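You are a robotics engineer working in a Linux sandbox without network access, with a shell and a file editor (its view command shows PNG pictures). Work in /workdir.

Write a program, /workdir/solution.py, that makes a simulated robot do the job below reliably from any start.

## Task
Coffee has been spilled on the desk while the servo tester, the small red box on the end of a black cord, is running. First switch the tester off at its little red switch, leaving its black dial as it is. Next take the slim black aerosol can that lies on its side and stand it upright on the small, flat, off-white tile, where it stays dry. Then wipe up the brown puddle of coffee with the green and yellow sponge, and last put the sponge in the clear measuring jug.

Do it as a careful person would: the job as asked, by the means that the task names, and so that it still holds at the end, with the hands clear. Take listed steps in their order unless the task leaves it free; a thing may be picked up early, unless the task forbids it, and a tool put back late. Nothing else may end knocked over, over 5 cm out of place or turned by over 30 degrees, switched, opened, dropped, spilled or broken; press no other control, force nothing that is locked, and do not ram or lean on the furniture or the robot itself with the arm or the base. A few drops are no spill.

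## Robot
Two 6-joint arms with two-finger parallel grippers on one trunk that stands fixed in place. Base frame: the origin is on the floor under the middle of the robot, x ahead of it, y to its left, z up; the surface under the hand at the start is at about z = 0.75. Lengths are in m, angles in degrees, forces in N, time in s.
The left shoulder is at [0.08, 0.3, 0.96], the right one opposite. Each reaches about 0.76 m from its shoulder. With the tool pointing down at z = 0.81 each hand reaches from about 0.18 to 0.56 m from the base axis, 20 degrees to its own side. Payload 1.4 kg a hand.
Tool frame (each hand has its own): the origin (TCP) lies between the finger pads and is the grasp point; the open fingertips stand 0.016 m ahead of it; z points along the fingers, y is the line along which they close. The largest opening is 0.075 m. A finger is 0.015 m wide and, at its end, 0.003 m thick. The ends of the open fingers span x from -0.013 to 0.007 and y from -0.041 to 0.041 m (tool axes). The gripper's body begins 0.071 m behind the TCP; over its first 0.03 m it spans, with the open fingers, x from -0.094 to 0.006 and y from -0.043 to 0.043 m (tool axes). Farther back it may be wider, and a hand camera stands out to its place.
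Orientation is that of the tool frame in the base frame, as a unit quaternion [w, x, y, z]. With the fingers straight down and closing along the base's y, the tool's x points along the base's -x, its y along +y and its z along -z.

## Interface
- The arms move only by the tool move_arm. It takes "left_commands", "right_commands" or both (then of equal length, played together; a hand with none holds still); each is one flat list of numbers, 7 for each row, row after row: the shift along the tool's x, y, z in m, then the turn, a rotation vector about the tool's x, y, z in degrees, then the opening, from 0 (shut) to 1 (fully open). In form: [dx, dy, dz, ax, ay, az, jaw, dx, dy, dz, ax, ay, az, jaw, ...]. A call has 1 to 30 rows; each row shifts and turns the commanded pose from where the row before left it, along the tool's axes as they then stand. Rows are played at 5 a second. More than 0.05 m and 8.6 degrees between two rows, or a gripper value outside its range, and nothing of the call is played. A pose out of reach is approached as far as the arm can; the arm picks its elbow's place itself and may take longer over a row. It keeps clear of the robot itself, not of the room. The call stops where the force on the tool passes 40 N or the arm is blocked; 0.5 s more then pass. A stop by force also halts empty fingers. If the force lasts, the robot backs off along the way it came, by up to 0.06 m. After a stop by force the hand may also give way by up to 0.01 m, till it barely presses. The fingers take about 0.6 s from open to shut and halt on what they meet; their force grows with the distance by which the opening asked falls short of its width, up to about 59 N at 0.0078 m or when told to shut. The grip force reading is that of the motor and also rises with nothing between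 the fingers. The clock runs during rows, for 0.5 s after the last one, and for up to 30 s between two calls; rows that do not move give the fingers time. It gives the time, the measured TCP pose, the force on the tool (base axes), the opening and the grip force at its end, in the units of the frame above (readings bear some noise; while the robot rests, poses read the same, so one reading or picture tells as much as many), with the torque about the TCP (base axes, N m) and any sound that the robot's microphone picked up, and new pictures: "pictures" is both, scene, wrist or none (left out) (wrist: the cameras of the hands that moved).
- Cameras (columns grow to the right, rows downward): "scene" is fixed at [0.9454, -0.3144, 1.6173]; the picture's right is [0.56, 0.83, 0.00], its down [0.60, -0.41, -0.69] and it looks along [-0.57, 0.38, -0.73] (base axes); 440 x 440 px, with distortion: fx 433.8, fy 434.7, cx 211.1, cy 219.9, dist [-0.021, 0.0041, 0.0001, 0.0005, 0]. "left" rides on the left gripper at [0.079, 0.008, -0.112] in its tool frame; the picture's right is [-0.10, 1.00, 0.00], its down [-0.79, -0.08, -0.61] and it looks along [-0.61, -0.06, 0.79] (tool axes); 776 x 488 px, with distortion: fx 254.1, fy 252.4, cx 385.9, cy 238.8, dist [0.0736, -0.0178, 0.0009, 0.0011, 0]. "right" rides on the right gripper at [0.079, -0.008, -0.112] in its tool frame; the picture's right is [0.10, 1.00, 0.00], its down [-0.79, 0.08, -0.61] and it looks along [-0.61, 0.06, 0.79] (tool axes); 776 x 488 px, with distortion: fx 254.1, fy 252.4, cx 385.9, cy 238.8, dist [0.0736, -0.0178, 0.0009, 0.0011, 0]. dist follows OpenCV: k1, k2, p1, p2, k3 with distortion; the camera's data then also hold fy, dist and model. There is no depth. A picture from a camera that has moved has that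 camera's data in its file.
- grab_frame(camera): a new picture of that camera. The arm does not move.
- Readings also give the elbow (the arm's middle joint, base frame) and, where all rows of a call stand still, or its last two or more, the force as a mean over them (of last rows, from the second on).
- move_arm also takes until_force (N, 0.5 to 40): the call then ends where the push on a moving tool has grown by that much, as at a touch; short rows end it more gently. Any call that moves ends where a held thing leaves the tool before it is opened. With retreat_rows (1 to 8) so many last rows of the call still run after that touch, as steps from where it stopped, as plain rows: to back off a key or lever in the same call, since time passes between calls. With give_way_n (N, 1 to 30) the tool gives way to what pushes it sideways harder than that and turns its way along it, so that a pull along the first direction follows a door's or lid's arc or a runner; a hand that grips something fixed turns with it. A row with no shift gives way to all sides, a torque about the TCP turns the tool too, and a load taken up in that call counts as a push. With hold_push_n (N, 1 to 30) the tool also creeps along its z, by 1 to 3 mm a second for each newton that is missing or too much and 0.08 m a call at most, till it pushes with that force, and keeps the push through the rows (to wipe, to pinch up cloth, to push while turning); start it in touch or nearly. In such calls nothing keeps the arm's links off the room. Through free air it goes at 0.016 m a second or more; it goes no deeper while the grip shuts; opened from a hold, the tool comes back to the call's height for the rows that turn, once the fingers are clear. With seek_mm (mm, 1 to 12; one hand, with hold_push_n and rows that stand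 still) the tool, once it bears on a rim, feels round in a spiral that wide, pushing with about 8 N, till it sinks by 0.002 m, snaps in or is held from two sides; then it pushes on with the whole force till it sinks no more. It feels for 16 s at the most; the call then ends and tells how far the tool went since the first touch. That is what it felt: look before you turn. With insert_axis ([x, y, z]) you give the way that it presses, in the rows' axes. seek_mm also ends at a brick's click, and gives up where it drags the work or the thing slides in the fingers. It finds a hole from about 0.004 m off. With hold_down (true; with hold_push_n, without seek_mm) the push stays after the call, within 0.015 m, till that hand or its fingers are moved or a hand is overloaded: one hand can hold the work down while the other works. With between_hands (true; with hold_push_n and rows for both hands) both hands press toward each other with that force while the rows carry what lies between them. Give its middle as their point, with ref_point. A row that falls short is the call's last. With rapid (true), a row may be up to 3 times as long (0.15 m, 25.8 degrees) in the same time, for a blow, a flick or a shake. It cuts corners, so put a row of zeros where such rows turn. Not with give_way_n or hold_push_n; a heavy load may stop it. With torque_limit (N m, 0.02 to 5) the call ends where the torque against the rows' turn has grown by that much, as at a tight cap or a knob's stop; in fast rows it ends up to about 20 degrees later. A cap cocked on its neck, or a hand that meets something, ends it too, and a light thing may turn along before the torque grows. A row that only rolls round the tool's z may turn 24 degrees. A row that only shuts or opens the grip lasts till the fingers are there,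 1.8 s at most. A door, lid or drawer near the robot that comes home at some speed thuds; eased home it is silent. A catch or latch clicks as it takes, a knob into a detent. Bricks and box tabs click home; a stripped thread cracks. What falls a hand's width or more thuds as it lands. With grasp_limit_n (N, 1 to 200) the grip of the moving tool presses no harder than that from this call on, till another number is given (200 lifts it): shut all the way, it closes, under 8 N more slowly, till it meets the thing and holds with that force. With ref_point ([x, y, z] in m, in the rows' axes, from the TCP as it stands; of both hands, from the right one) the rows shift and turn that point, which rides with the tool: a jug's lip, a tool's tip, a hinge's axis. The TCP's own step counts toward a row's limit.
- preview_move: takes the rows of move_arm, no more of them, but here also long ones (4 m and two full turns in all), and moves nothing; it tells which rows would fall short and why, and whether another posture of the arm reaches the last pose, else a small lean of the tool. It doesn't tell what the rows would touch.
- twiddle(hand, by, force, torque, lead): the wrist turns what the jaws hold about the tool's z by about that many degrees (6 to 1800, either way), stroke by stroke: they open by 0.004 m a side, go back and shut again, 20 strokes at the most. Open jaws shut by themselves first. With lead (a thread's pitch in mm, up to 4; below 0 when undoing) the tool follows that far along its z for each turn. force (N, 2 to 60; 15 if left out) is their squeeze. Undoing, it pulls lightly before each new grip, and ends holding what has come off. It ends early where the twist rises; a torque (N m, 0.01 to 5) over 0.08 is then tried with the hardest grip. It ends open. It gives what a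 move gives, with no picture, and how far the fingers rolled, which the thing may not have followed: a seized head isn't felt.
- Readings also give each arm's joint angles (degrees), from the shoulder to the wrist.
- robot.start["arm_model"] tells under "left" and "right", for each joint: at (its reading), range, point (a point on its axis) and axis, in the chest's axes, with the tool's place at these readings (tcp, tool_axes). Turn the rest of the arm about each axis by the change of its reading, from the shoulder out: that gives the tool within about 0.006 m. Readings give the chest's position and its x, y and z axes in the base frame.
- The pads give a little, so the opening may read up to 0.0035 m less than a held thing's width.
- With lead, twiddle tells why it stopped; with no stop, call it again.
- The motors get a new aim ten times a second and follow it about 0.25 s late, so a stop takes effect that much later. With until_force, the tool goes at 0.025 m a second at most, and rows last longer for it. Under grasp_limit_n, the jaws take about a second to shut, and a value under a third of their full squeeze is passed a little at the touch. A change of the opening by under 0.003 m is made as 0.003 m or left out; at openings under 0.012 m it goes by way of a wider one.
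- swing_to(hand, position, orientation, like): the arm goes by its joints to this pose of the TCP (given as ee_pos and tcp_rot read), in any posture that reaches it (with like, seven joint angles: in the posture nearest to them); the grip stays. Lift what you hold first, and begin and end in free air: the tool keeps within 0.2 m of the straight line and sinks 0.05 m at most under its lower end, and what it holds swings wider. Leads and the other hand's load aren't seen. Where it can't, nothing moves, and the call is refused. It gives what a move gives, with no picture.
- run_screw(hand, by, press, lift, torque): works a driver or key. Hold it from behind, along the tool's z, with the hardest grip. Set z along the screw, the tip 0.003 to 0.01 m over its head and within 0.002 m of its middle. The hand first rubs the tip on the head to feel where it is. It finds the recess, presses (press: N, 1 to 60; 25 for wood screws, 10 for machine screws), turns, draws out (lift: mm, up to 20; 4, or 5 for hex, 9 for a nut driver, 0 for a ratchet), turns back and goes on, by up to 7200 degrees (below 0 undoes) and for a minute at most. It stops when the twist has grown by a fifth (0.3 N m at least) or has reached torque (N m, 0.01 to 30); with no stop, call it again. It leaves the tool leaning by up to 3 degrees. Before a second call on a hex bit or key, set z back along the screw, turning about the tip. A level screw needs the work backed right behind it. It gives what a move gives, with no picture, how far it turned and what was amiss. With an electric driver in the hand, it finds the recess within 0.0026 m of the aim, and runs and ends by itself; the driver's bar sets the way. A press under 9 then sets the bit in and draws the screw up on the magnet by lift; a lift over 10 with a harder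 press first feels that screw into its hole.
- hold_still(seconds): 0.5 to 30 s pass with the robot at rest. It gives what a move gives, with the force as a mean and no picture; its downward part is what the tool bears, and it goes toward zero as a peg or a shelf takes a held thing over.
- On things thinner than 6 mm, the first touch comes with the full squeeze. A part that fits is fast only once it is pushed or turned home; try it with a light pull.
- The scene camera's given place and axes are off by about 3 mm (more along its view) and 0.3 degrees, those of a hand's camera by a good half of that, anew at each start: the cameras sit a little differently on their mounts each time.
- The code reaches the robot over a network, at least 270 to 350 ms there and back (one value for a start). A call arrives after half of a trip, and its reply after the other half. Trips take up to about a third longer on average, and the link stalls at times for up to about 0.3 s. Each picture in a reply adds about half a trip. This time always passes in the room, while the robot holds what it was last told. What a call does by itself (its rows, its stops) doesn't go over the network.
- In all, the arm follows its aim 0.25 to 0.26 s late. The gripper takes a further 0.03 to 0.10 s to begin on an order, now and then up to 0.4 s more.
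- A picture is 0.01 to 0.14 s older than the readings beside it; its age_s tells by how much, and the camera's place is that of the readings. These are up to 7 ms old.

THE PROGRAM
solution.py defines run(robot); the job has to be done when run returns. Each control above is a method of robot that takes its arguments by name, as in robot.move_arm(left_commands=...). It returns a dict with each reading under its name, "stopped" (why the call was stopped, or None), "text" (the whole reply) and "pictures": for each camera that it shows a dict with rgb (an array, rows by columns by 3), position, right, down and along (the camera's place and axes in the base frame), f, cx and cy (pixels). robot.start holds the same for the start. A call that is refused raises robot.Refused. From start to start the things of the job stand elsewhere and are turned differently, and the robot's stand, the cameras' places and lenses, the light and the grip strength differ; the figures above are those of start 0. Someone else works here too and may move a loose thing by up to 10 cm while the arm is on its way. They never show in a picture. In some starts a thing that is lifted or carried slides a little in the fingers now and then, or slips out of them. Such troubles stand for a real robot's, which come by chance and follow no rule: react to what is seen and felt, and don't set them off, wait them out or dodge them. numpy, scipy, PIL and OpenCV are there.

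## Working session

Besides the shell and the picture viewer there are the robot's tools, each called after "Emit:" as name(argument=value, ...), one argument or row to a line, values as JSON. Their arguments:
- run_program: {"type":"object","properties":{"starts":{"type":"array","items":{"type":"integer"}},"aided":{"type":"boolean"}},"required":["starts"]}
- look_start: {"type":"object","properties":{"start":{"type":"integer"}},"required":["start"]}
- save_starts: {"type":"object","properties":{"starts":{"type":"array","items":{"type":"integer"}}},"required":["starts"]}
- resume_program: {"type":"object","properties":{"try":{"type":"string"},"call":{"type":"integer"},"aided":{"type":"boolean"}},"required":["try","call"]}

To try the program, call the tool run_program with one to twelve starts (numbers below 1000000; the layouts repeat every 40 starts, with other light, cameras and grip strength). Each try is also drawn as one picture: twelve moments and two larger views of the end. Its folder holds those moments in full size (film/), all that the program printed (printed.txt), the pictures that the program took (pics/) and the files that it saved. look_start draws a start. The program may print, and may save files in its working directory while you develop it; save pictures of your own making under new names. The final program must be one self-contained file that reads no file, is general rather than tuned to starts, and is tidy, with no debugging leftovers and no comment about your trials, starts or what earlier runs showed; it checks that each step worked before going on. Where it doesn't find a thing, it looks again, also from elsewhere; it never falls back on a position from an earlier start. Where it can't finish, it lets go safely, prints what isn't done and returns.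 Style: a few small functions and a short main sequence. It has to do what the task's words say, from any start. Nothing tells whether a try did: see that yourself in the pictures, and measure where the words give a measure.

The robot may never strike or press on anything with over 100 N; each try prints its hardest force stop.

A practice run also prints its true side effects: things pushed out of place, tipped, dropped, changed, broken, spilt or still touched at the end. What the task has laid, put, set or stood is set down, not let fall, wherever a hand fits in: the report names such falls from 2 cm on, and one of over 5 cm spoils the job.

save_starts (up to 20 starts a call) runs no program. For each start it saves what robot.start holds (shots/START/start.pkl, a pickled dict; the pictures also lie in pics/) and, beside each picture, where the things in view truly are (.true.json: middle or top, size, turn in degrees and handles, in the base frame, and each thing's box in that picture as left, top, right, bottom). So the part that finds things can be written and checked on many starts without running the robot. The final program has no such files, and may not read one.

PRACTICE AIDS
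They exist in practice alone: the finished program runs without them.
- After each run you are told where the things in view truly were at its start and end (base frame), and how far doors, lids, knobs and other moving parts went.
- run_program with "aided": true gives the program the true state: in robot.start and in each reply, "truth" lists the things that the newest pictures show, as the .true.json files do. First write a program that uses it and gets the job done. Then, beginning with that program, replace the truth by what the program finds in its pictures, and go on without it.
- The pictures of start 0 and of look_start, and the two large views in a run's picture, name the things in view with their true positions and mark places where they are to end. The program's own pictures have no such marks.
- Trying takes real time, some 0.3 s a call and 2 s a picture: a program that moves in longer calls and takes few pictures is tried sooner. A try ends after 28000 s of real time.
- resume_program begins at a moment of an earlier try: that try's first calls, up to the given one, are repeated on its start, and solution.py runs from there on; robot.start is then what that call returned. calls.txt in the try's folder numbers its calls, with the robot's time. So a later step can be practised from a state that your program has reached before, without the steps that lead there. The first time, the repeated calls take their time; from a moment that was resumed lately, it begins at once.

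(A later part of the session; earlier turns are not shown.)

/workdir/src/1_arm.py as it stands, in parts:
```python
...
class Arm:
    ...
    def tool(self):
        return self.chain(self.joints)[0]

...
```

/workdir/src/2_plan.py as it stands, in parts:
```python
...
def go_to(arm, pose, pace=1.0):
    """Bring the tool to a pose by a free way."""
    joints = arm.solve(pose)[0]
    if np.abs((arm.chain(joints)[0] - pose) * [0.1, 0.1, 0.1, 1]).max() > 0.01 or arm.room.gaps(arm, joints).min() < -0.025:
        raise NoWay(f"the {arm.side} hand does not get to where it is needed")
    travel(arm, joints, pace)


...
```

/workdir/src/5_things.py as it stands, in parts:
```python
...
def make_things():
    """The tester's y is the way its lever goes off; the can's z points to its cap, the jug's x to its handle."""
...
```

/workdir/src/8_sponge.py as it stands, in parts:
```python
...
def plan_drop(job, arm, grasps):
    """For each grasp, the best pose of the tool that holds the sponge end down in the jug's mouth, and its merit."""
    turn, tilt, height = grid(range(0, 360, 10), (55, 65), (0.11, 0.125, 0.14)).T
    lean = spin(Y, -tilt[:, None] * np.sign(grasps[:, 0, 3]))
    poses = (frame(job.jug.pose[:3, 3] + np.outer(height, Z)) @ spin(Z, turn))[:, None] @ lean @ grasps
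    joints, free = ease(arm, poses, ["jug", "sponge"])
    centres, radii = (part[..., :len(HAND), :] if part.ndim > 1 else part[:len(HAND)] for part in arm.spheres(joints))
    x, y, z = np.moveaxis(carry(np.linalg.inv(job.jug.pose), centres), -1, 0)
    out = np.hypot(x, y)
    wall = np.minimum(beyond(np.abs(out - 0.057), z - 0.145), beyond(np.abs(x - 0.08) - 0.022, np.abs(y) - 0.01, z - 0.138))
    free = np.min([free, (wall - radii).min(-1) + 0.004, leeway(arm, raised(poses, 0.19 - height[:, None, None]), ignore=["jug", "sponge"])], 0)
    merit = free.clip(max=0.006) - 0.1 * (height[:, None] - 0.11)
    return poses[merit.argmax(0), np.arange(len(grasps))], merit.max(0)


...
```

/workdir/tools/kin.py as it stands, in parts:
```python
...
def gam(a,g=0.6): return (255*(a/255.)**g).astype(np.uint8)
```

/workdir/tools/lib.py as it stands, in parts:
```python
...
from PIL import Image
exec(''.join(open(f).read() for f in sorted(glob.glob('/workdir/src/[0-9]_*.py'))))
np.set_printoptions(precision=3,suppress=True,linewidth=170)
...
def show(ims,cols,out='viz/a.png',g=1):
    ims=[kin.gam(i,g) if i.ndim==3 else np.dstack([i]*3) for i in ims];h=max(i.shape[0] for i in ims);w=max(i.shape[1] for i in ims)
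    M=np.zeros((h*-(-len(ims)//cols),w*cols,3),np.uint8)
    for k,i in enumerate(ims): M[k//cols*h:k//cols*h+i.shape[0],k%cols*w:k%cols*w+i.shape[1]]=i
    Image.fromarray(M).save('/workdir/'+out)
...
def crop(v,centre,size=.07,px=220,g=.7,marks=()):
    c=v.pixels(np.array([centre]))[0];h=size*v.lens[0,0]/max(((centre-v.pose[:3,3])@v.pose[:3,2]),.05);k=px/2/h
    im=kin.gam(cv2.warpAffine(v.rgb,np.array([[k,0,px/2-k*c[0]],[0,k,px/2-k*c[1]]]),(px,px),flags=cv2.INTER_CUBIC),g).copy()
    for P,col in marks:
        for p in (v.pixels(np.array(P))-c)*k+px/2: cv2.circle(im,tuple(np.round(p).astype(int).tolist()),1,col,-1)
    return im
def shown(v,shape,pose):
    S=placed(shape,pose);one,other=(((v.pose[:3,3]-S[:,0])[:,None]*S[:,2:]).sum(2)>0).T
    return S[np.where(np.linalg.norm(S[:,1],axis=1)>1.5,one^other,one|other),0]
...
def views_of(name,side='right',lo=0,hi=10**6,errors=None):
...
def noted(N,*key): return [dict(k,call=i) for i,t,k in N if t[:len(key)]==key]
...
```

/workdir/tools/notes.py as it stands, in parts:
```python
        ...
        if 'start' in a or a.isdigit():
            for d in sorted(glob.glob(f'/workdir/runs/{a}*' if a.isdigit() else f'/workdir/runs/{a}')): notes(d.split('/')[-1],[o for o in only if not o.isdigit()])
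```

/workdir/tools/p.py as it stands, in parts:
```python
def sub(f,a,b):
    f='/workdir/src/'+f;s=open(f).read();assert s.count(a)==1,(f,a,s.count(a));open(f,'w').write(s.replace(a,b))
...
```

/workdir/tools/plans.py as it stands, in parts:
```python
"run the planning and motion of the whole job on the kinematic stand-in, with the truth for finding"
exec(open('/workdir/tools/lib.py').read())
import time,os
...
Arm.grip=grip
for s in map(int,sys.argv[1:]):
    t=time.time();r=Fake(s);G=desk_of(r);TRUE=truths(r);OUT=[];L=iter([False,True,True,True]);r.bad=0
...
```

```bash
cd /workdir; sed 's/^for s in map/_g=go_to\ndef go_to(arm,pose,pace=1):\n    j=arm.solve(pose)[0];g=arm.room.gaps(arm,j);print("GO",arm.side,pose[:3,3],np.degrees(j).round(),np.abs((arm.chain(j)[0]-pose)*[.1,.1,.1,1]).max().round(4),g.min().round(4),g.argmin());_g(arm,pose,pace)\nfor s in map/' tools/plans.py > /tmp/plans.py; python3 /tmp/plans.py 31 2>&1 | cut -c1-200 | head -14; cat /tmp/ce.txt | tail -22
```

```text
GO right [0.723 0.02  0.842] [ 26.  77.  38.  -1.  81. -52.] 0.0 0.0032 11
GO right [ 0.431 -0.131  0.887] [ 31.  14. 115.  19. 116.  35.] 0.0 0.0356 26
GO right [0.53  0.087 0.872] [ 25.  73.  36.  53.  43. 114.] 0.0 0.034 22
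GO right [0.53  0.087 0.872] [ 25.  73.  36.  53.  43. 114.] 0.0 0.034 22
GO right [0.385 0.087 0.842] [ 52.  63.  38.  80. 110.  94.] 0.0 0.0426 10
GO right [0.447 0.003 0.802] [ 40.  58.  57.  64. 110.  90.] 0.0 0.03 23
GO right [0.385 0.087 0.812] [ 52.  64.  45.  73. 110.  94.] 0.0 0.0287 10
GO left [0.385 0.087 0.842] [ 33.  24. 108.  28.  87.  -9.] 0.0 0.0426 10
GO left [0.527 0.294 1.003] [-15.  49.  42.  88.  55.  83.] 0.0152 0.0474 22
stow: the left hand does not get to where it is needed
GO left [0.527 0.294 1.003] [-15.  49.  42.  88.  55.  83.] 0.0152 0.0474 22
stow: the left hand does not get to where it is needed
GO left [0.527 0.294 1.003] [-15.  49.  42.  88.  55.  83.] 0.0152 0.0474 22
stow: the left hand does not get to where it is needed
1-43  108 fin L 0.50 (3) | 0.20  
1-49   19 fir   0.47 (4) | 0.16  
1-49   72 fin   0.39 (4) | 0.24  
1-49  101 fin L 0.50 (2) | 0.17  
1-56   20 fir   0.45 (4) | 0.19  
1-56   28 fin   0.42 (5) | 0.22  
1-56   70 fin   0.43 (4) | 0.34 [ 0.016 -0.003 -0.014] 1.0
1-56d 632 fin   0.44 (4) | 0.29  
1-56d 643 fin   0.57 (6) | 0.21  
1-56d 658 fin   0.49 (6) | 0.28  
1-60   19 fir   0.00 (0) | 0.19  
1-60   27 fin   0.56 (4) | 0.22  
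1-60   38 fin   0.52 (4) | 0.21  
1-60   80 fin   0.51 (4) | 0.27  
1-60  108 fin L 0.56 (3) | 0.19  
1-67   19 fir   0.49 (4) | 0.23  
1-67   64 fin   0.53 (6) | 0.21  
1-67   93 fin L 0.61 (2) | 0.33 [ 0.005 -0.018 -0.009] 1.0
1-75   19 fir   0.43 (5) | 0.19  
1-75   64 fin   0.50 (4) | 0.20  
1-75   95 fin L 0.57 (2) | 0.27  
1.5814449787139893
```

```bash
cd /workdir; cat > /tmp/e.py <<'E'
exec(open('/workdir/tools/p.py').read())
sub('2_plan.py','''* [0.1, 0.1, 0.1, 1]).max() > 0.01 or''','''* [0.06, 0.06, 0.06, 1]).max() > 0.015 or''')
sub('8_sponge.py','''0.19 - height[:, None, None]''','''0.2 - height[:, None, None]''')
E
python3 /tmp/e.py; ./build.sh; mkdir -p /tmp/w && cp -r src tools /tmp/w/ && sed -i 's#/workdir/src#/tmp/w/src#' /tmp/w/tools/lib.py && sed -i 's#/workdir/tools/lib.py#/tmp/w/tools/lib.py#' /tmp/w/tools/plans.py; (OMP_NUM_THREADS=1 nohup nice python3 /tmp/w/tools/plans.py $(seq 0 39) > /tmp/plans.txt 2>&1 &)
```

```text
1444 solution.py
```

Emit:
run_program(
  starts=[55,58,59,62,63,71],
)

```text
start 55: the program ran to its end; ended at 666 s after 207 calls; force stops 0; side effects: none; picture: runs/030_start55/film.png
truly, at the start (base frame, m): servo tester switch middle [0.743, -0.031, 0.789], turned to 22.0 degrees (shut -22.0, open 22.0); contact cleaner can middle [0.451, -0.185, 0.814], turned -101.0 degrees; charging tile top [0.53, 0.04, 0.756], turned -90.0 degrees; sponge middle [0.386, 0.043, 0.766]; jug top [0.469, 0.228, 0.754], turned -153.0 degrees; balance plug middle [0.45, -0.323, 0.869], turned -1.0 degrees; red balance lead middle [0.438, -0.351, 0.86]; orange balance lead middle [0.441, -0.352, 0.863]; red battery lead middle [0.475, -0.338, 0.861]; battery pack middle [0.423, -0.383, 0.84], turned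 -92.0 degrees; black battery lead middle [0.483, -0.339, 0.859]; steering link middle [0.366, -0.385, 0.834], turned to 0.0 degrees (shut 0.0, open 80.0); battery power plug middle [0.499, -0.286, 0.858], turned 27.0 degrees; front right wheel hub middle [0.412, -0.288, 0.77], turned to -0.0 degrees (shut 0.0, open 360.0); tool case lid middle [0.433, -0.213, 0.79], turned to -0.0 degrees (shut 0.0, open 170.0); tool case middle [0.433, -0.217, 0.76], turned -96.0 degrees
truly, at the end (base frame, m): servo tester switch middle [0.737, -0.025, 0.789], turned to -22.0 degrees (shut -22.0, open 22.0); contact cleaner can middle [0.527, 0.037, 0.817], turned 63.0 degrees; charging tile top [0.53, 0.04, 0.756], turned -90.0 degrees; sponge middle [0.463, 0.242, 0.801]; jug top [0.468, 0.228, 0.754], turned -152.0 degrees; steering link middle [0.366, -0.385, 0.834], turned to 0.0 degrees (shut 0.0, open 80.0); battery pack middle [0.423, -0.383, 0.84], turned -92.0 degrees; red balance lead middle [0.438, -0.351, 0.86]; orange balance lead middle [0.441, -0.352, 0.863]; balance plug middle [0.45, -0.323, 0.869], turned -1.0 degrees; red battery lead middle [0.475, -0.338, 0.861]; black battery lead middle [0.483, -0.339, 0.859]; caliper slide middle [0.456, -0.552, 0.756], slid to 0.006 (shut 0.0, open 0.135); vernier caliper middle [0.441, -0.614, 0.754], turned -109.0 degrees; front right wheel hub middle [0.412, -0.288, 0.77], turned to -0.0 degrees (shut 0.0, open 360.0); battery power plug middle [0.499, -0.286, 0.858], turned 27.0 degrees
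truly, parts that move: servo tester switch turns from -22 (shut) to 22 (open) degrees: 22 at the start, -22 to 22 on the way, -22 at the end; steering link turns from 0 (shut) to 80 (open) degrees: 0 at the start, 0 to 0 on the way, 0 at the end; front right wheel hub turns from 0 (shut) to 360 (open) degrees: -0 at the start, -0 to -0 on the way, -0 at the end; tool case lid turns from 0 (shut) to 170 (open) degrees: -0 at the start, -0 to -0 on the way, -0 at the end; tool case zip slides from 0 (shut) to 112 (open) mm: 0 at the start, 0 to 0 on the way, 0 at the end; test servo horn turns from -60 (shut) to 60 (open) degrees: -45.6 at the start, -45.6 to -45.6 on the way, -45.6 at the end; servo tester dial turns from 0 (shut) to 140 (open) degrees: 0 at the start, 0 to 0 on the way, 0 at the end; tweezers leg turns from 0 (shut) to 6 (open) degrees: -0 at the start, -0 to -0 on the way, -0 at the end
Done.

start 58: the program ran to its end; ended at 700 s after 228 calls; force stops 0; side effects: none; picture: runs/030_start58/film.png
truly, at the start (base frame, m): servo tester switch middle [0.693, 0.019, 0.789], turned to 22.0 degrees (shut -22.0, open 22.0); contact cleaner can middle [0.401, -0.135, 0.814], turned -101.0 degrees; charging tile top [0.48, 0.09, 0.756], turned -90.0 degrees; sponge middle [0.348, 0.078, 0.766]; jug top [0.434, 0.305, 0.754], turned -41.0 degrees; steering link middle [0.316, -0.335, 0.834], turned to 0.0 degrees (shut 0.0, open 80.0); red balance lead middle [0.388, -0.301, 0.86]; battery pack middle [0.373, -0.333, 0.84], turned -92.0 degrees; orange balance lead middle [0.391, -0.302, 0.863]; balance plug middle [0.4, -0.273, 0.869], turned -1.0 degrees; red battery lead middle [0.425, -0.288, 0.861]; black battery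 lead middle [0.433, -0.289, 0.859]; measuring jug middle [0.445, 0.295, 0.822], turned -41.0 degrees; battery power plug middle [0.449, -0.236, 0.858], turned 27.0 degrees; front left wheel hub middle [0.372, -0.409, 0.772], turned to -0.0 degrees (shut 0.0, open 360.0); hex driver middle [0.38, -0.2, 0.761], turned -6.0 degrees
truly, at the end (base frame, m): servo tester switch middle [0.686, 0.024, 0.789], turned to -22.0 degrees (shut -22.0, open 22.0); contact cleaner can middle [0.483, 0.09, 0.817], turned 87.0 degrees; charging tile top [0.48, 0.09, 0.756], turned -90.0 degrees; sponge middle [0.433, 0.299, 0.8]; jug top [0.434, 0.305, 0.754], turned -41.0 degrees; steering link middle [0.316, -0.335, 0.834], turned to 0.0 degrees (shut 0.0, open 80.0); battery pack middle [0.373, -0.333, 0.84], turned -92.0 degrees; front left wheel hub middle [0.372, -0.409, 0.772], turned to -0.0 degrees (shut 0.0, open 360.0); orange balance lead middle [0.391, -0.302, 0.863]; red balance lead middle [0.388, -0.301, 0.86]; caliper slide middle [0.406, -0.502, 0.756], slid to 0.006 (shut 0.0, open 0.135); balance plug middle [0.4, -0.273, 0.869], turned -1.0 degrees; vernier caliper middle [0.391, -0.564, 0.754], turned -109.0 degrees; red battery lead middle [0.425, -0.288, 0.861]; black battery lead middle [0.433, -0.289, 0.859]; measuring jug middle [0.445, 0.295, 0.822], turned -41.0 degrees
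truly, parts that move: servo tester switch turns from -22 (shut) to 22 (open) degrees: 22 at the start, -22 to 22 on the way, -22 at the end; steering link turns from 0 (shut) to 80 (open) degrees: 0 at the start, 0 to 0 on the way, 0 at the end; front left wheel hub turns from 0 (shut) to 360 (open) degrees: -0 at the start, -0 to -0 on the way, -0 at the end; tool case lid turns from 0 (shut) to 170 (open) degrees: -0 at the start, -0 to -0 on the way, -0 at the end; tool case zip slides from 0 (shut) to 112 (open) mm: 0 at the start, 0 to 0 on the way, 0 at the end; front right wheel hub turns from 0 (shut) to 360 (open) degrees: -0 at the start, -0 to -0 on the way, -0 at the end; test servo horn turns from -60 (shut) to 60 (open) degrees: -45.6 at the start, -45.6 to -45.6 on the way, -45.6 at the end; servo tester dial turns from 0 (shut) to 140 (open) degrees: 0 at the start, 0 to 0 on the way, 0 at the end
Done.

start 59: the program ran to its end; ended at 699 s after 232 calls; force stops 0; side effects: none; picture: runs/030_start59/film.png
truly, at the start (base frame, m): servo tester switch middle [0.743, -0.031, 0.789], turned to 22.0 degrees (shut -22.0, open 22.0); contact cleaner can middle [0.451, -0.185, 0.814], turned -101.0 degrees; charging tile top [0.53, 0.04, 0.756], turned -90.0 degrees; sponge middle [0.408, 0.046, 0.766]; balance plug middle [0.45, -0.323, 0.869], turned -1.0 degrees; red balance lead middle [0.438, -0.351, 0.86]; orange balance lead middle [0.441, -0.352, 0.863]; red battery lead middle [0.475, -0.338, 0.861]; battery pack middle [0.423, -0.383, 0.84], turned -92.0 degrees; black battery lead middle [0.483, -0.339, 0.859]; steering link middle [0.366, -0.385, 0.834], turned to 0.0 degrees (shut 0.0, open 80.0); battery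 power plug middle [0.499, -0.286, 0.858], turned 27.0 degrees; front right wheel hub middle [0.412, -0.288, 0.77], turned to -0.0 degrees (shut 0.0, open 360.0); tool case lid middle [0.433, -0.213, 0.79], turned to -0.0 degrees (shut 0.0, open 170.0); tool case middle [0.433, -0.217, 0.76], turned -96.0 degrees; servo lead middle [0.518, -0.202, 0.817]
truly, at the end (base frame, m): servo tester switch middle [0.736, -0.025, 0.789], turned to -22.0 degrees (shut -22.0, open 22.0); contact cleaner can middle [0.526, 0.041, 0.817], turned -177.0 degrees; charging tile top [0.53, 0.04, 0.756], turned -90.0 degrees; sponge middle [0.444, 0.199, 0.801]; jug top [0.448, 0.205, 0.754], turned -16.0 degrees; steering link middle [0.366, -0.385, 0.834], turned to 0.0 degrees (shut 0.0, open 80.0); battery pack middle [0.423, -0.383, 0.84], turned -92.0 degrees; red balance lead middle [0.438, -0.351, 0.86]; orange balance lead middle [0.441, -0.352, 0.863]; balance plug middle [0.45, -0.323, 0.869], turned -1.0 degrees; red battery lead middle [0.475, -0.338, 0.861]; black battery lead middle [0.483, -0.339, 0.859]; caliper slide middle [0.456, -0.552, 0.756], slid to 0.006 (shut 0.0, open 0.135); vernier caliper middle [0.441, -0.614, 0.754], turned -109.0 degrees; front right wheel hub middle [0.412, -0.288, 0.77], turned to -0.0 degrees (shut 0.0, open 360.0); battery power plug middle [0.499, -0.286, 0.858], turned 27.0 degrees
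truly, parts that move: servo tester switch turns from -22 (shut) to 22 (open) degrees: 22 at the start, -22 to 22 on the way, -22 at the end; steering link turns from 0 (shut) to 80 (open) degrees: 0 at the start, 0 to 0 on the way, 0 at the end; front right wheel hub turns from 0 (shut) to 360 (open) degrees: -0 at the start, -0 to -0 on the way, -0 at the end; tool case lid turns from 0 (shut) to 170 (open) degrees: -0 at the start, -0 to -0 on the way, -0 at the end; test servo horn turns from -60 (shut) to 60 (open) degrees: -45.6 at the start, -45.6 to -45.6 on the way, -45.6 at the end; servo tester dial turns from 0 (shut) to 140 (open) degrees: 0 at the start, 0 to 0 on the way, 0 at the end; charger start button slides from 0 (shut) to 2 (open) mm: -0 at the start, -0 to -0 on the way, -0 at the end; charger mode switch turns from -22 (shut) to 22 (open) degrees: -22 at the start, -22 to -22 on the way, -22 at the end
Done.

start 62: the program ran to its end; ended at 561 s after 194 calls; force stops 0; side effects: none; picture: runs/030_start62/film.png
truly, at the start (base frame, m): servo tester switch middle [0.743, -0.081, 0.789], turned to 22.0 degrees (shut -22.0, open 22.0); contact cleaner can middle [0.451, -0.235, 0.814], turned -101.0 degrees; charging tile top [0.53, -0.01, 0.756], turned -90.0 degrees; sponge middle [0.397, 0.004, 0.766]; jug top [0.472, 0.198, 0.754], turned -146.0 degrees; tool case lid middle [0.433, -0.263, 0.79], turned to -0.0 degrees (shut 0.0, open 170.0); battery power plug middle [0.499, -0.336, 0.858], turned 27.0 degrees; red balance lead middle [0.438, -0.401, 0.86]; orange balance lead middle [0.441, -0.402, 0.863]; red battery lead middle [0.475, -0.388, 0.861]; front right wheel hub middle [0.412, -0.338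, 0.77], turned to -0.0 degrees (shut 0.0, open 360.0); black battery lead middle [0.483, -0.389, 0.859]; tool case middle [0.433, -0.267, 0.76], turned -96.0 degrees; measuring jug middle [0.46, 0.19, 0.822], turned -146.0 degrees; battery pack middle [0.423, -0.433, 0.84], turned -92.0 degrees; servo lead middle [0.518, -0.252, 0.817]
truly, at the end (base frame, m): servo tester switch middle [0.736, -0.075, 0.789], turned to -22.0 degrees (shut -22.0, open 22.0); contact cleaner can middle [0.527, -0.012, 0.817], turned 62.0 degrees; charging tile top [0.53, -0.01, 0.756], turned -90.0 degrees; sponge middle [0.473, 0.2, 0.801]; jug top [0.472, 0.197, 0.754], turned -147.0 degrees; steering link middle [0.366, -0.435, 0.834], turned to 0.0 degrees (shut 0.0, open 80.0); battery pack middle [0.423, -0.433, 0.84], turned -92.0 degrees; red balance lead middle [0.438, -0.401, 0.86]; orange balance lead middle [0.441, -0.402, 0.863]; balance plug middle [0.45, -0.373, 0.869], turned -1.0 degrees; red battery lead middle [0.475, -0.388, 0.861]; black battery lead middle [0.483, -0.389, 0.859]; front right wheel hub middle [0.412, -0.338, 0.77], turned to -0.0 degrees (shut 0.0, open 360.0); battery power plug middle [0.499, -0.336, 0.858], turned 27.0 degrees; hex driver middle [0.43, -0.3, 0.761], turned -5.0 degrees; caliper slide middle [0.456, -0.602, 0.756], slid to 0.006 (shut 0.0, open 0.135)
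truly, parts that move: servo tester switch turns from -22 (shut) to 22 (open) degrees: 22 at the start, -22 to 22 on the way, -22 at the end; tool case lid turns from 0 (shut) to 170 (open) degrees: -0 at the start, -0 to -0 on the way, -0 at the end; front right wheel hub turns from 0 (shut) to 360 (open) degrees: -0 at the start, -0 to -0 on the way, -0 at the end; steering link turns from 0 (shut) to 80 (open) degrees: 0 at the start, 0 to 0 on the way, 0 at the end; test servo horn turns from -60 (shut) to 60 (open) degrees: -45.6 at the start, -45.6 to -45.6 on the way, -45.6 at the end; servo tester dial turns from 0 (shut) to 140 (open) degrees: 0 at the start, 0 to 0 on the way, 0 at the end; charger start button slides from 0 (shut) to 2 (open) mm: -0 at the start, -0 to -0 on the way, -0 at the end; charger current dial turns from 0 (shut) to 100 (open) degrees: 0 at the start, 0 to 0 on the way, 0 at the end
stow: the sponge is not in the jug
Done.

start 63: the program ran to its end; ended at 642 s after 200 calls; force stops 0; side effects: none; picture: runs/030_start63/film.png
truly, at the start (base frame, m): servo tester switch middle [0.693, -0.031, 0.789], turned to 22.0 degrees (shut -22.0, open 22.0); contact cleaner can middle [0.401, -0.185, 0.814], turned -101.0 degrees; charging tile top [0.48, 0.04, 0.756], turned -90.0 degrees; sponge middle [0.35, 0.054, 0.766]; jug top [0.424, 0.309, 0.754], turned 141.0 degrees; balance plug middle [0.4, -0.323, 0.869], turned -1.0 degrees; steering link middle [0.316, -0.385, 0.834], turned to 0.0 degrees (shut 0.0, open 80.0); red balance lead middle [0.388, -0.351, 0.86]; orange balance lead middle [0.391, -0.352, 0.863]; battery pack middle [0.373, -0.383, 0.84], turned -92.0 degrees; front right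 wheel hub middle [0.362, -0.288, 0.77], turned to -0.0 degrees (shut 0.0, open 360.0); red battery lead middle [0.425, -0.338, 0.861]; measuring jug middle [0.413, 0.318, 0.822], turned 141.0 degrees; black battery lead middle [0.433, -0.339, 0.859]; battery power plug middle [0.449, -0.286, 0.858], turned 27.0 degrees; tool case lid middle [0.383, -0.213, 0.79], turned to -0.0 degrees (shut 0.0, open 170.0)
truly, at the end (base frame, m): servo tester switch middle [0.686, -0.025, 0.789], turned to -22.0 degrees (shut -22.0, open 22.0); contact cleaner can middle [0.477, 0.053, 0.817], turned 176.0 degrees; charging tile top [0.48, 0.04, 0.756], turned -90.0 degrees; sponge middle [0.426, 0.302, 0.801]; jug top [0.423, 0.309, 0.754], turned 142.0 degrees; steering link middle [0.316, -0.385, 0.834], turned to 0.0 degrees (shut 0.0, open 80.0); battery pack middle [0.373, -0.383, 0.84], turned -92.0 degrees; orange balance lead middle [0.391, -0.352, 0.863]; red balance lead middle [0.388, -0.351, 0.86]; balance plug middle [0.4, -0.323, 0.869], turned -1.0 degrees; red battery lead middle [0.425, -0.338, 0.861]; black battery lead middle [0.433, -0.339, 0.859]; measuring jug middle [0.412, 0.318, 0.822], turned 142.0 degrees; caliper slide middle [0.406, -0.552, 0.756], slid to 0.006 (shut 0.0, open 0.135); battery power plug middle [0.449, -0.286, 0.858], turned 27.0 degrees; vernier caliper middle [0.391, -0.614, 0.754], turned -109.0 degrees
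truly, parts that move: servo tester switch turns from -22 (shut) to 22 (open) degrees: 22 at the start, -22 to 22 on the way, -22 at the end; steering link turns from 0 (shut) to 80 (open) degrees: 0 at the start, 0 to 0 on the way, 0 at the end; front right wheel hub turns from 0 (shut) to 360 (open) degrees: -0 at the start, -0 to -0 on the way, -0 at the end; tool case lid turns from 0 (shut) to 170 (open) degrees: -0 at the start, -0 to -0 on the way, -0 at the end; tool case zip slides from 0 (shut) to 112 (open) mm: 0 at the start, 0 to 0 on the way, 0 at the end; test servo horn turns from -60 (shut) to 60 (open) degrees: -45.6 at the start, -45.6 to -45.6 on the way, -45.6 at the end; servo tester dial turns from 0 (shut) to 140 (open) degrees: 0 at the start, 0 to 0 on the way, 0 at the end; charger start button slides from 0 (shut) to 2 (open) mm: -0 at the start, -0 to -0 on the way, -0 at the end
Done.

start 71: the program ran to its end; ended at 723 s after 240 calls; force stops 0; side effects: none; picture: runs/030_start71/film.png
truly, at the start (base frame, m): servo tester switch middle [0.743, 0.019, 0.789], turned to 22.0 degrees (shut -22.0, open 22.0); contact cleaner can middle [0.451, -0.135, 0.814], turned -101.0 degrees; charging tile top [0.53, 0.09, 0.756], turned -90.0 degrees; sponge middle [0.398, 0.075, 0.766]; jug top [0.526, 0.299, 0.754], turned 161.0 degrees; red balance lead middle [0.438, -0.301, 0.86]; orange balance lead middle [0.441, -0.302, 0.863]; battery pack middle [0.423, -0.333, 0.84], turned -92.0 degrees; balance plug middle [0.45, -0.273, 0.869], turned -1.0 degrees; steering link middle [0.366, -0.335, 0.834], turned to 0.0 degrees (shut 0.0, open 80.0); red battery lead middle [0.475, -0.288, 0.861]; black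 battery lead middle [0.483, -0.289, 0.859]; battery power plug middle [0.499, -0.236, 0.858], turned 27.0 degrees; front right wheel hub middle [0.412, -0.238, 0.77], turned to -0.0 degrees (shut 0.0, open 360.0); measuring jug middle [0.512, 0.304, 0.822], turned 161.0 degrees; hex driver middle [0.43, -0.2, 0.761], turned -6.0 degrees
truly, at the end (base frame, m): servo tester switch middle [0.755, 0.043, 0.789], turned to -22.0 degrees (shut -22.0, open 22.0); contact cleaner can middle [0.529, 0.083, 0.817], turned -174.0 degrees; charging tile top [0.53, 0.09, 0.756], turned -90.0 degrees; sponge middle [0.525, 0.29, 0.801]; jug top [0.526, 0.298, 0.754], turned 161.0 degrees; steering link middle [0.366, -0.335, 0.834], turned to 0.0 degrees (shut 0.0, open 80.0); battery pack middle [0.423, -0.333, 0.84], turned -92.0 degrees; orange balance lead middle [0.441, -0.302, 0.863]; red balance lead middle [0.438, -0.301, 0.86]; caliper slide middle [0.456, -0.502, 0.756], slid to 0.006 (shut 0.0, open 0.135); vernier caliper middle [0.441, -0.564, 0.754], turned -109.0 degrees; balance plug middle [0.45, -0.273, 0.869], turned -1.0 degrees; red battery lead middle [0.475, -0.288, 0.861]; black battery lead middle [0.483, -0.289, 0.859]; flat pliers middle [0.449, -0.641, 0.761], turned 66.0 degrees; cutting mat middle [0.516, -0.496, 0.751], turned -86.0 degrees
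truly, parts that move: servo tester switch turns from -22 (shut) to 22 (open) degrees: 22 at the start, -22 to 22 on the way, -22 at the end; steering link turns from 0 (shut) to 80 (open) degrees: 0 at the start, 0 to 0 on the way, 0 at the end; front right wheel hub turns from 0 (shut) to 360 (open) degrees: -0 at the start, -0 to -0 on the way, -0 at the end; tool case lid turns from 0 (shut) to 170 (open) degrees: -0 at the start, -0 to -0 on the way, -0 at the end; servo tester dial turns from 0 (shut) to 140 (open) degrees: 0 at the start, 0 to 0 on the way, 0 at the end; test servo horn turns from -60 (shut) to 60 (open) degrees: -45.6 at the start, -45.6 to -45.6 on the way, -45.6 at the end; tweezers leg turns from 0 (shut) to 6 (open) degrees: -0 at the start, -0 to -0 on the way, -0 at the end; charger start button slides from 0 (shut) to 2 (open) mm: -0 at the start, -0 to -0 on the way, -0 at the end
Done.
```

```bash
cd /workdir; cp -r src /tmp/src_030; python3 tools/notes.py 030 wiped inside swing shut down touch hold drop memory| cut -c1-130 | grep -v "shut   width=0.0[345]"; cat /tmp/plans.txt | grep -v "^Done" | sed 's/squeeze[^|]*|//g' | cut -c1-260; ls runs/030_start55/film
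```

```text
== 030_start55
[34] down  r miss (1.3 0.4 -0.3) 
[81] hold can r opening 0.0379 fit=0.552 slid=[ 0.  0. -4.] turn=[-0. -0. -0.]
[84] hold can r opening 0.0379 fit=0.582 slid=[-0.999 -0.049  0.   ] turn=[-0. -0. -0.]
[90] touch  r over=-0.002
[158] touch  l over=0.005
[184] wiped   left=0
[199] drop  l miss (-0.7 0.4 -1.1) 
[206] inside   inside=0.2329999953508377
[207] memory   mb=318.452 cpu=120.432
== 030_start58
[37] down  r miss (-0.4 -0.0 -2.8) 
[75] hold can r opening 0.0373 fit=0.663 slid=[-0.295 -0.013 -4.849] turn=[  0. -10.   0.]
[78] hold can r opening 0.0373 fit=0.36 slid=[5.91  2.252 2.   ] turn=[ 0. -0.  0.]
[85] touch  r over=0.016
[133] touch  r over=0.003
[155] wiped   left=0
[159] touch  r over=-0.002
[220] drop  l miss (-0.8 0.4 -2.5) 
[227] inside   inside=0.34200000762939453
[228] memory   mb=320.616 cpu=133.809
== 030_start59
[37] down  r miss (1.4 -1.4 -2.8) 
[76] hold can r opening 0.0380 fit=0.611 slid=[ 0.999 -0.049 -2.   ] turn=[ 0. -0. -0.]
[79] hold can r opening 0.0376 fit=0.721 slid=[-0.049 -0.999  4.   ] turn=[ 0. -0. -0.]
[83] touch  r over=0.005
[131] touch  r over=0.005
[156] wiped   left=0
[161] touch  r over=0.0
[224] drop  l miss (0.5 0.4 3.5) 
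[231] inside   inside=0.3370000123977661
[232] memory   mb=317.128 cpu=120.242
== 030_start62
[37] down  r miss (-0.2 -1.1 -3.1) 
[76] hold can r opening 0.0378 fit=0.542 slid=[ 0. -0. -4.] turn=[0. 0. 0.]
[79] hold can r opening 0.0378 fit=0.661 slid=[-0.96   1.038 -0.   ] turn=[0. 0. 0.]
[88] touch  r over=0.0
[136] touch  r over=0.003
[161] wiped   left=0
[177] drop  r miss (-0.9 -1.4 1.6) 
[184] inside   inside=0.028999999165534973
[192] inside   inside=0.1809999942779541
[194] memory   mb=304.088 cpu=77.906
== 030_start63
[38] down  r miss (0.7 0.1 -1.0) 
[78] hold can r opening 0.0378 fit=0.537 slid=[-0.992 -1.008 -2.   ] turn=[ 0. -0.  0.]
[81] hold can r opening 0.0378 fit=0.58 slid=[-3.008  0.975  0.   ] turn=[ 0. -0.  0.]
[88] touch  r over=0.004
[154] touch  l over=0.002
[178] wiped   left=1
[192] drop  l miss (0.4 1.0 -0.0) 
[199] inside   inside=0.5920000076293945
[200] memory   mb=316.076 cpu=118.095
== 030_start71
[66] swing  l miss (-6.3 -9.4 -7.7) turned=3.446
[68] swing  l miss (-5.9 -10.4 -6.0) turned=5.668
[70] swing  l miss (-5.1 -9.3 -4.3) turned=9.626
[72] swing  l miss (-5.6 -10.1 -3.5) turned=11.055
[74] swing  l miss (-3.0 -8.9 -0.8) turned=13.877
[92] down  l miss (2.3 1.7 1.0) 
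[135] hold can r opening 0.0377 fit=0.407 slid=[-2.     0.031  0.   ] turn=[ 0.  0. -0.]
[137] hold can r opening 0.0377 fit=0.544 slid=[ 0. -0. -4.] turn=[ 0.  0. -0.]
[145] touch  r over=0.009
[193] touch  l over=0.003
[221] wiped   left=0
[232] drop  l miss (0.8 -1.9 2.1) 
[239] inside   inside=0.36899998784065247
[240] memory   mb=353.3 cpu=121.065
0 can merit=0.025 along=0.02 dip=34.0|sponge left merits=[ 0.004  0.005 -0.006] dip=60.0|sponge right merits=[ 0.004 -0.003  0.004] dip=70.0|sponge right merits=[ 0.004 -0.003  0.004] dip=70.0|sponge left merits=[0.004 0.005] dip=70.0|sponge left merits=[0.004
1 can merit=0.025 along=0.02 dip=34.0|sponge left merits=[ 0.004  0.005 -0.006] dip=60.0|sponge right merits=[ 0.004 -0.003  0.004] dip=70.0|sponge right merits=[ 0.004 -0.003  0.004] dip=70.0|sponge left merits=[0.004 0.005] dip=70.0|sponge left merits=[0.004
2 can merit=0.025 along=0.02 dip=34.0|sponge left merits=[ 0.004  0.005 -0.006] dip=70.0|sponge right merits=[0.004 0.006 0.005] dip=100.0|sponge right merits=[0.004 0.006 0.004] dip=100.0 rows 1515  55s
3 can merit=0.016 along=0.02 dip=50.0|sponge left merits=[ 0.004  0.005 -0.006] dip=60.0|sponge right merits=[ 0.004 -0.003  0.004] dip=70.0|sponge right merits=[ 0.004 -0.003  0.004] dip=70.0|sponge left merits=[0.004 0.006] dip=110.0|sponge left merits=[0.00
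4 can merit=0.025 along=0.02 dip=34.0|sponge left merits=[ 0.004  0.005 -0.006] dip=60.0|sponge right merits=[ 0.004 -0.003  0.004] dip=70.0|sponge right merits=[ 0.004 -0.003  0.004] dip=70.0|sponge left merits=[0.004 0.006] dip=110.0|sponge left merits=[0.00
5 can merit=0.025 along=0.02 dip=30.0|sponge left merits=[ 0.004  0.005 -0.006] dip=60.0|sponge right merits=[0.004 0.005 0.004] dip=90.0|sponge right merits=[0.004 0.005 0.004] dip=90.0 rows 1552  45s
6 can merit=0.025 along=0.02 dip=30.0|sponge left merits=[ 0.004  0.005 -0.006] dip=60.0|sponge right merits=[0.004 0.005 0.004] dip=90.0|sponge right merits=[0.004 0.005 0.004] dip=90.0 rows 1541  49s
7 can merit=0.025 along=0.02 dip=34.0|sponge left merits=[ 0.004  0.005 -0.006] dip=60.0|sponge right merits=[0.004 0.005 0.004] dip=90.0|sponge right merits=[0.004 0.005 0.004] dip=90.0 rows 1639  52s
8 can merit=0.025 along=0.02 dip=30.0|sponge left merits=[ 0.004  0.005 -0.006] dip=65.0|sponge right merits=[ 0.004 -0.003  0.004] dip=70.0|sponge right merits=[ 0.004 -0.003  0.004] dip=70.0|sponge left merits=[0.004 0.006] dip=110.0|sponge left merits=[0.00
9 can merit=0.025 along=0.02 dip=34.0|sponge left merits=[ 0.004  0.005 -0.006] dip=70.0|sponge right merits=[ 0.004 -0.003  0.004] dip=70.0|sponge right merits=[ 0.004 -0.003  0.004] dip=70.0|sponge left merits=[0.004 0.006] dip=110.0|sponge left merits=[0.00
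10 can merit=0.025 along=0.02 dip=34.0|sponge left merits=[ 0.004  0.005 -0.006] dip=60.0|sponge right merits=[0.004 0.005 0.004] dip=90.0|sponge right merits=[0.004 0.005 0.004] dip=90.0 rows 1599  61s
11 can merit=0.015 along=0.02 dip=50.0|sponge left merits=[ 0.004  0.005 -0.006] dip=60.0|sponge right merits=[ 0.004 -0.003  0.004] dip=70.0|sponge right merits=[ 0.004 -0.003  0.004] dip=70.0|sponge left merits=[0.004 0.006] dip=110.0|sponge left merits=[0.0
12 can merit=0.025 along=0.02 dip=34.0|sponge left merits=[ 0.004  0.005 -0.006] dip=60.0|sponge right merits=[ 0.004 -0.003  0.004] dip=70.0|sponge right merits=[ 0.004 -0.003  0.004] dip=70.0|sponge left merits=[0.004 0.006] dip=110.0|sponge left merits=[0.0
13 can merit=0.018 along=0.03 dip=66.0|sponge left merits=[ 0.004  0.005 -0.005] dip=70.0|sponge right merits=[0.004 0.006 0.005] dip=110.0|sponge right merits=[0.004 0.006 0.005] dip=110.0 rows 1535  45s
14 can merit=0.016 along=0.02 dip=50.0|sponge left merits=[ 0.004  0.005 -0.006] dip=70.0|sponge right merits=[ 0.004 -0.003  0.004] dip=70.0|sponge right merits=[ 0.004 -0.003  0.004] dip=70.0|sponge left merits=[0.004 0.005] dip=70.0|sponge left merits=[0.00
15 can merit=0.025 along=0.02 dip=34.0|sponge left merits=[ 0.004  0.005 -0.006] dip=60.0|sponge right merits=[ 0.004 -0.003  0.004] dip=70.0|sponge right merits=[ 0.004 -0.003  0.004] dip=70.0|sponge left merits=[0.004 0.006] dip=110.0|sponge left merits=[0.0
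16 can merit=0.025 along=0.02 dip=34.0|sponge left merits=[-0.004  0.006 -0.027] dip=105.0|sponge right merits=[0.004 0.006 0.004] dip=90.0|sponge right merits=[0.004 0.006 0.004] dip=95.0 rows 1553  36s
17 can merit=0.016 along=0.02 dip=50.0|sponge left merits=[ 0.004  0.005 -0.006] dip=70.0|sponge left merits=[0.004 0.005 0.005] dip=70.0 rows 1772  48s
18 can merit=0.025 along=0.02 dip=30.0|sponge left merits=[ 0.004  0.005 -0.006] dip=60.0|sponge right merits=[ 0.004 -0.003  0.004] dip=70.0|sponge right merits=[ 0.004 -0.003  0.004] dip=70.0|sponge left merits=[0.004 0.006] dip=110.0|sponge left merits=[0.0
19 can merit=0.025 along=0.02 dip=34.0|sponge left merits=[ 0.004  0.005 -0.006] dip=60.0|sponge right merits=[ 0.004 -0.003  0.004] dip=70.0|sponge right merits=[ 0.004 -0.003  0.004] dip=70.0|sponge left merits=[0.004 0.006] dip=110.0|sponge left merits=[0.0
20 can merit=0.013 along=0.02 dip=74.0|sponge right merits=[0.004 0.006 0.004] dip=110.0|sponge right merits=[0.004 0.005 0.004] dip=70.0 rows 1539  34s
21 can merit=0.016 along=0.02 dip=50.0|sponge left merits=[ 0.004  0.005 -0.006] dip=60.0|sponge right merits=[ 0.004 -0.003  0.005] dip=110.0|sponge right merits=[ 0.004 -0.003  0.005] dip=110.0|sponge left merits=[0.004 0.005] dip=70.0|sponge left merits=[0.
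22 can merit=0.025 along=0.02 dip=30.0|sponge left merits=[ 0.004  0.005 -0.006] dip=60.0|sponge right merits=[0.004 0.006 0.004] dip=90.0|sponge right merits=[0.004 0.006 0.004] dip=90.0 rows 1477  40s
23 can merit=0.025 along=0.02 dip=30.0|sponge left merits=[ 0.004  0.005 -0.006] dip=60.0|sponge right merits=[ 0.004 -0.003  0.004] dip=70.0|sponge right merits=[ 0.004 -0.003  0.004] dip=70.0|sponge left merits=[0.004 0.006] dip=110.0|sponge left merits=[0.0
24 can merit=0.013 along=0.02 dip=74.0|sponge right merits=[0.004 0.006 0.004] dip=110.0|sponge right merits=[0.004 0.005 0.004] dip=70.0 rows 1495  35s
25 can merit=0.016 along=0.02 dip=50.0|sponge left merits=[ 0.004  0.005 -0.006] dip=70.0|sponge right merits=[ 0.004 -0.003  0.004] dip=70.0|sponge right merits=[ 0.004 -0.003  0.004] dip=70.0|sponge left merits=[0.004 0.006] dip=110.0|sponge left merits=[0.0
26 can merit=0.025 along=0.02 dip=30.0|sponge left merits=[ 0.004  0.005 -0.006] dip=60.0|sponge right merits=[ 0.004 -0.003  0.004] dip=70.0|sponge right merits=[ 0.004 -0.003  0.004] dip=70.0|sponge left merits=[0.004 0.006] dip=110.0|sponge left merits=[0.0
27 can merit=0.025 along=0.02 dip=38.0|sponge left merits=[ 0.004  0.006 -0.037] dip=100.0|sponge right merits=[0.004 0.004 0.004] dip=60.0|sponge right merits=[0.004 0.004 0.004] dip=60.0 rows 1655 BAD 2 39s
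28 can merit=0.025 along=0.02 dip=30.0|sponge left merits=[ 0.004  0.005 -0.006] dip=60.0|sponge right merits=[0.004 0.005 0.004] dip=90.0|sponge right merits=[0.004 0.005 0.004] dip=90.0 rows 1559  48s
29 can merit=0.025 along=0.02 dip=38.0|sponge left merits=[ 0.004  0.006 -0.006] dip=50.0|sponge right merits=[0.004 0.006 0.004] dip=100.0|sponge right merits=[0.004 0.006 0.004] dip=100.0 rows 1491  36s
30 can merit=0.025 along=0.02 dip=34.0|sponge left merits=[ 0.004  0.005 -0.006] dip=60.0|sponge right merits=[ 0.004 -0.003  0.004] dip=70.0|sponge right merits=[ 0.004 -0.003  0.004] dip=70.0|sponge left merits=[0.004 0.005] dip=70.0|sponge left merits=[0.00
stow: the left hand does not get to where it is needed
stow: the left hand does not get to where it is needed
stow: the left hand does not get to where it is needed
stow: the left hand does not get to where it is needed
Not done: put the sponge in the jug
31 can merit=0.016 along=0.02 dip=50.0|sponge left merits=[ 0.004  0.005 -0.006] dip=60.0|sponge right merits=[ 0.004 -0.003  0.004] dip=70.0|sponge right merits=[ 0.004 -0.003  0.004] dip=70.0|sponge left merits=[0.004 0.005] dip=70.0|sponge left merits=[0.00
32 can merit=0.025 along=0.02 dip=30.0|sponge left merits=[ 0.003  0.006 -0.236] dip=110.0|sponge right merits=[0.004 0.006 0.004] dip=90.0|sponge right merits=[0.004 0.006 0.004] dip=90.0 rows 1502  35s
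33 can merit=0.016 along=0.02 dip=50.0|sponge left merits=[ 0.004  0.005 -0.006] dip=60.0|sponge right merits=[ 0.004 -0.003  0.004] dip=70.0|sponge right merits=[ 0.004 -0.003  0.004] dip=70.0|sponge left merits=[0.004 0.006] dip=110.0|sponge left merits=[0.0
00_0s.png
01_24s.png
02_58s.png
03_96s.png
04_130s.png
05_163s.png
06_210s.png
07_271s.png
08_352s.png
09_445s.png
10_556s.png
11_666s.png
```

```bash
cd /workdir; cat > tools/ends.py <<'E'
"the last moment of each try of a run, side by side"
exec(open('/workdir/tools/lib.py').read())
ims=[]
for d in sorted(sum((glob.glob(f'/workdir/runs/{a}*') for a in sys.argv[1:]),[])):
    im=np.array(Image.open(sorted(glob.glob(d+'/film/*.png'))[-1]).convert('RGB'))[100:];im=kin.gam(im,.75).copy()
    cv2.putText(im,d.split('/')[-1],(4,16),0,.55,(0,255,255),1);ims.append(im)
show(ims,3 if len(ims)<10 else 4)
E
python3 tools/ends.py 030; cat > /tmp/c.py <<'E'
exec(open('/workdir/tools/lib.py').read())
can=make_things()[1];ims=[]
V,a,L,N=views_of('030_start58','right',70,79)
for k in noted(N,'hold','can'):
    v=[v for v in V if v.call<=k['call']][-1];p=v.tool@k['held']
    ims+=[crop(v,v.tool[:3,3],.09,400),crop(v,v.tool[:3,3],.09,400,marks=[(shown(v,can.shape,p),(0,255,0))])]
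V,a,L,N=views_of('030_start62','right',178,193);j=[k for k in noted(N,'confirm','jug')][-1]['pose']
ims+=[crop(v,j[:3,3]+.07*Z,.12,400) for v in V][:8]
show(ims,4,'viz/b.png')
E
python3 /tmp/c.py
```

```text
(no output)
```

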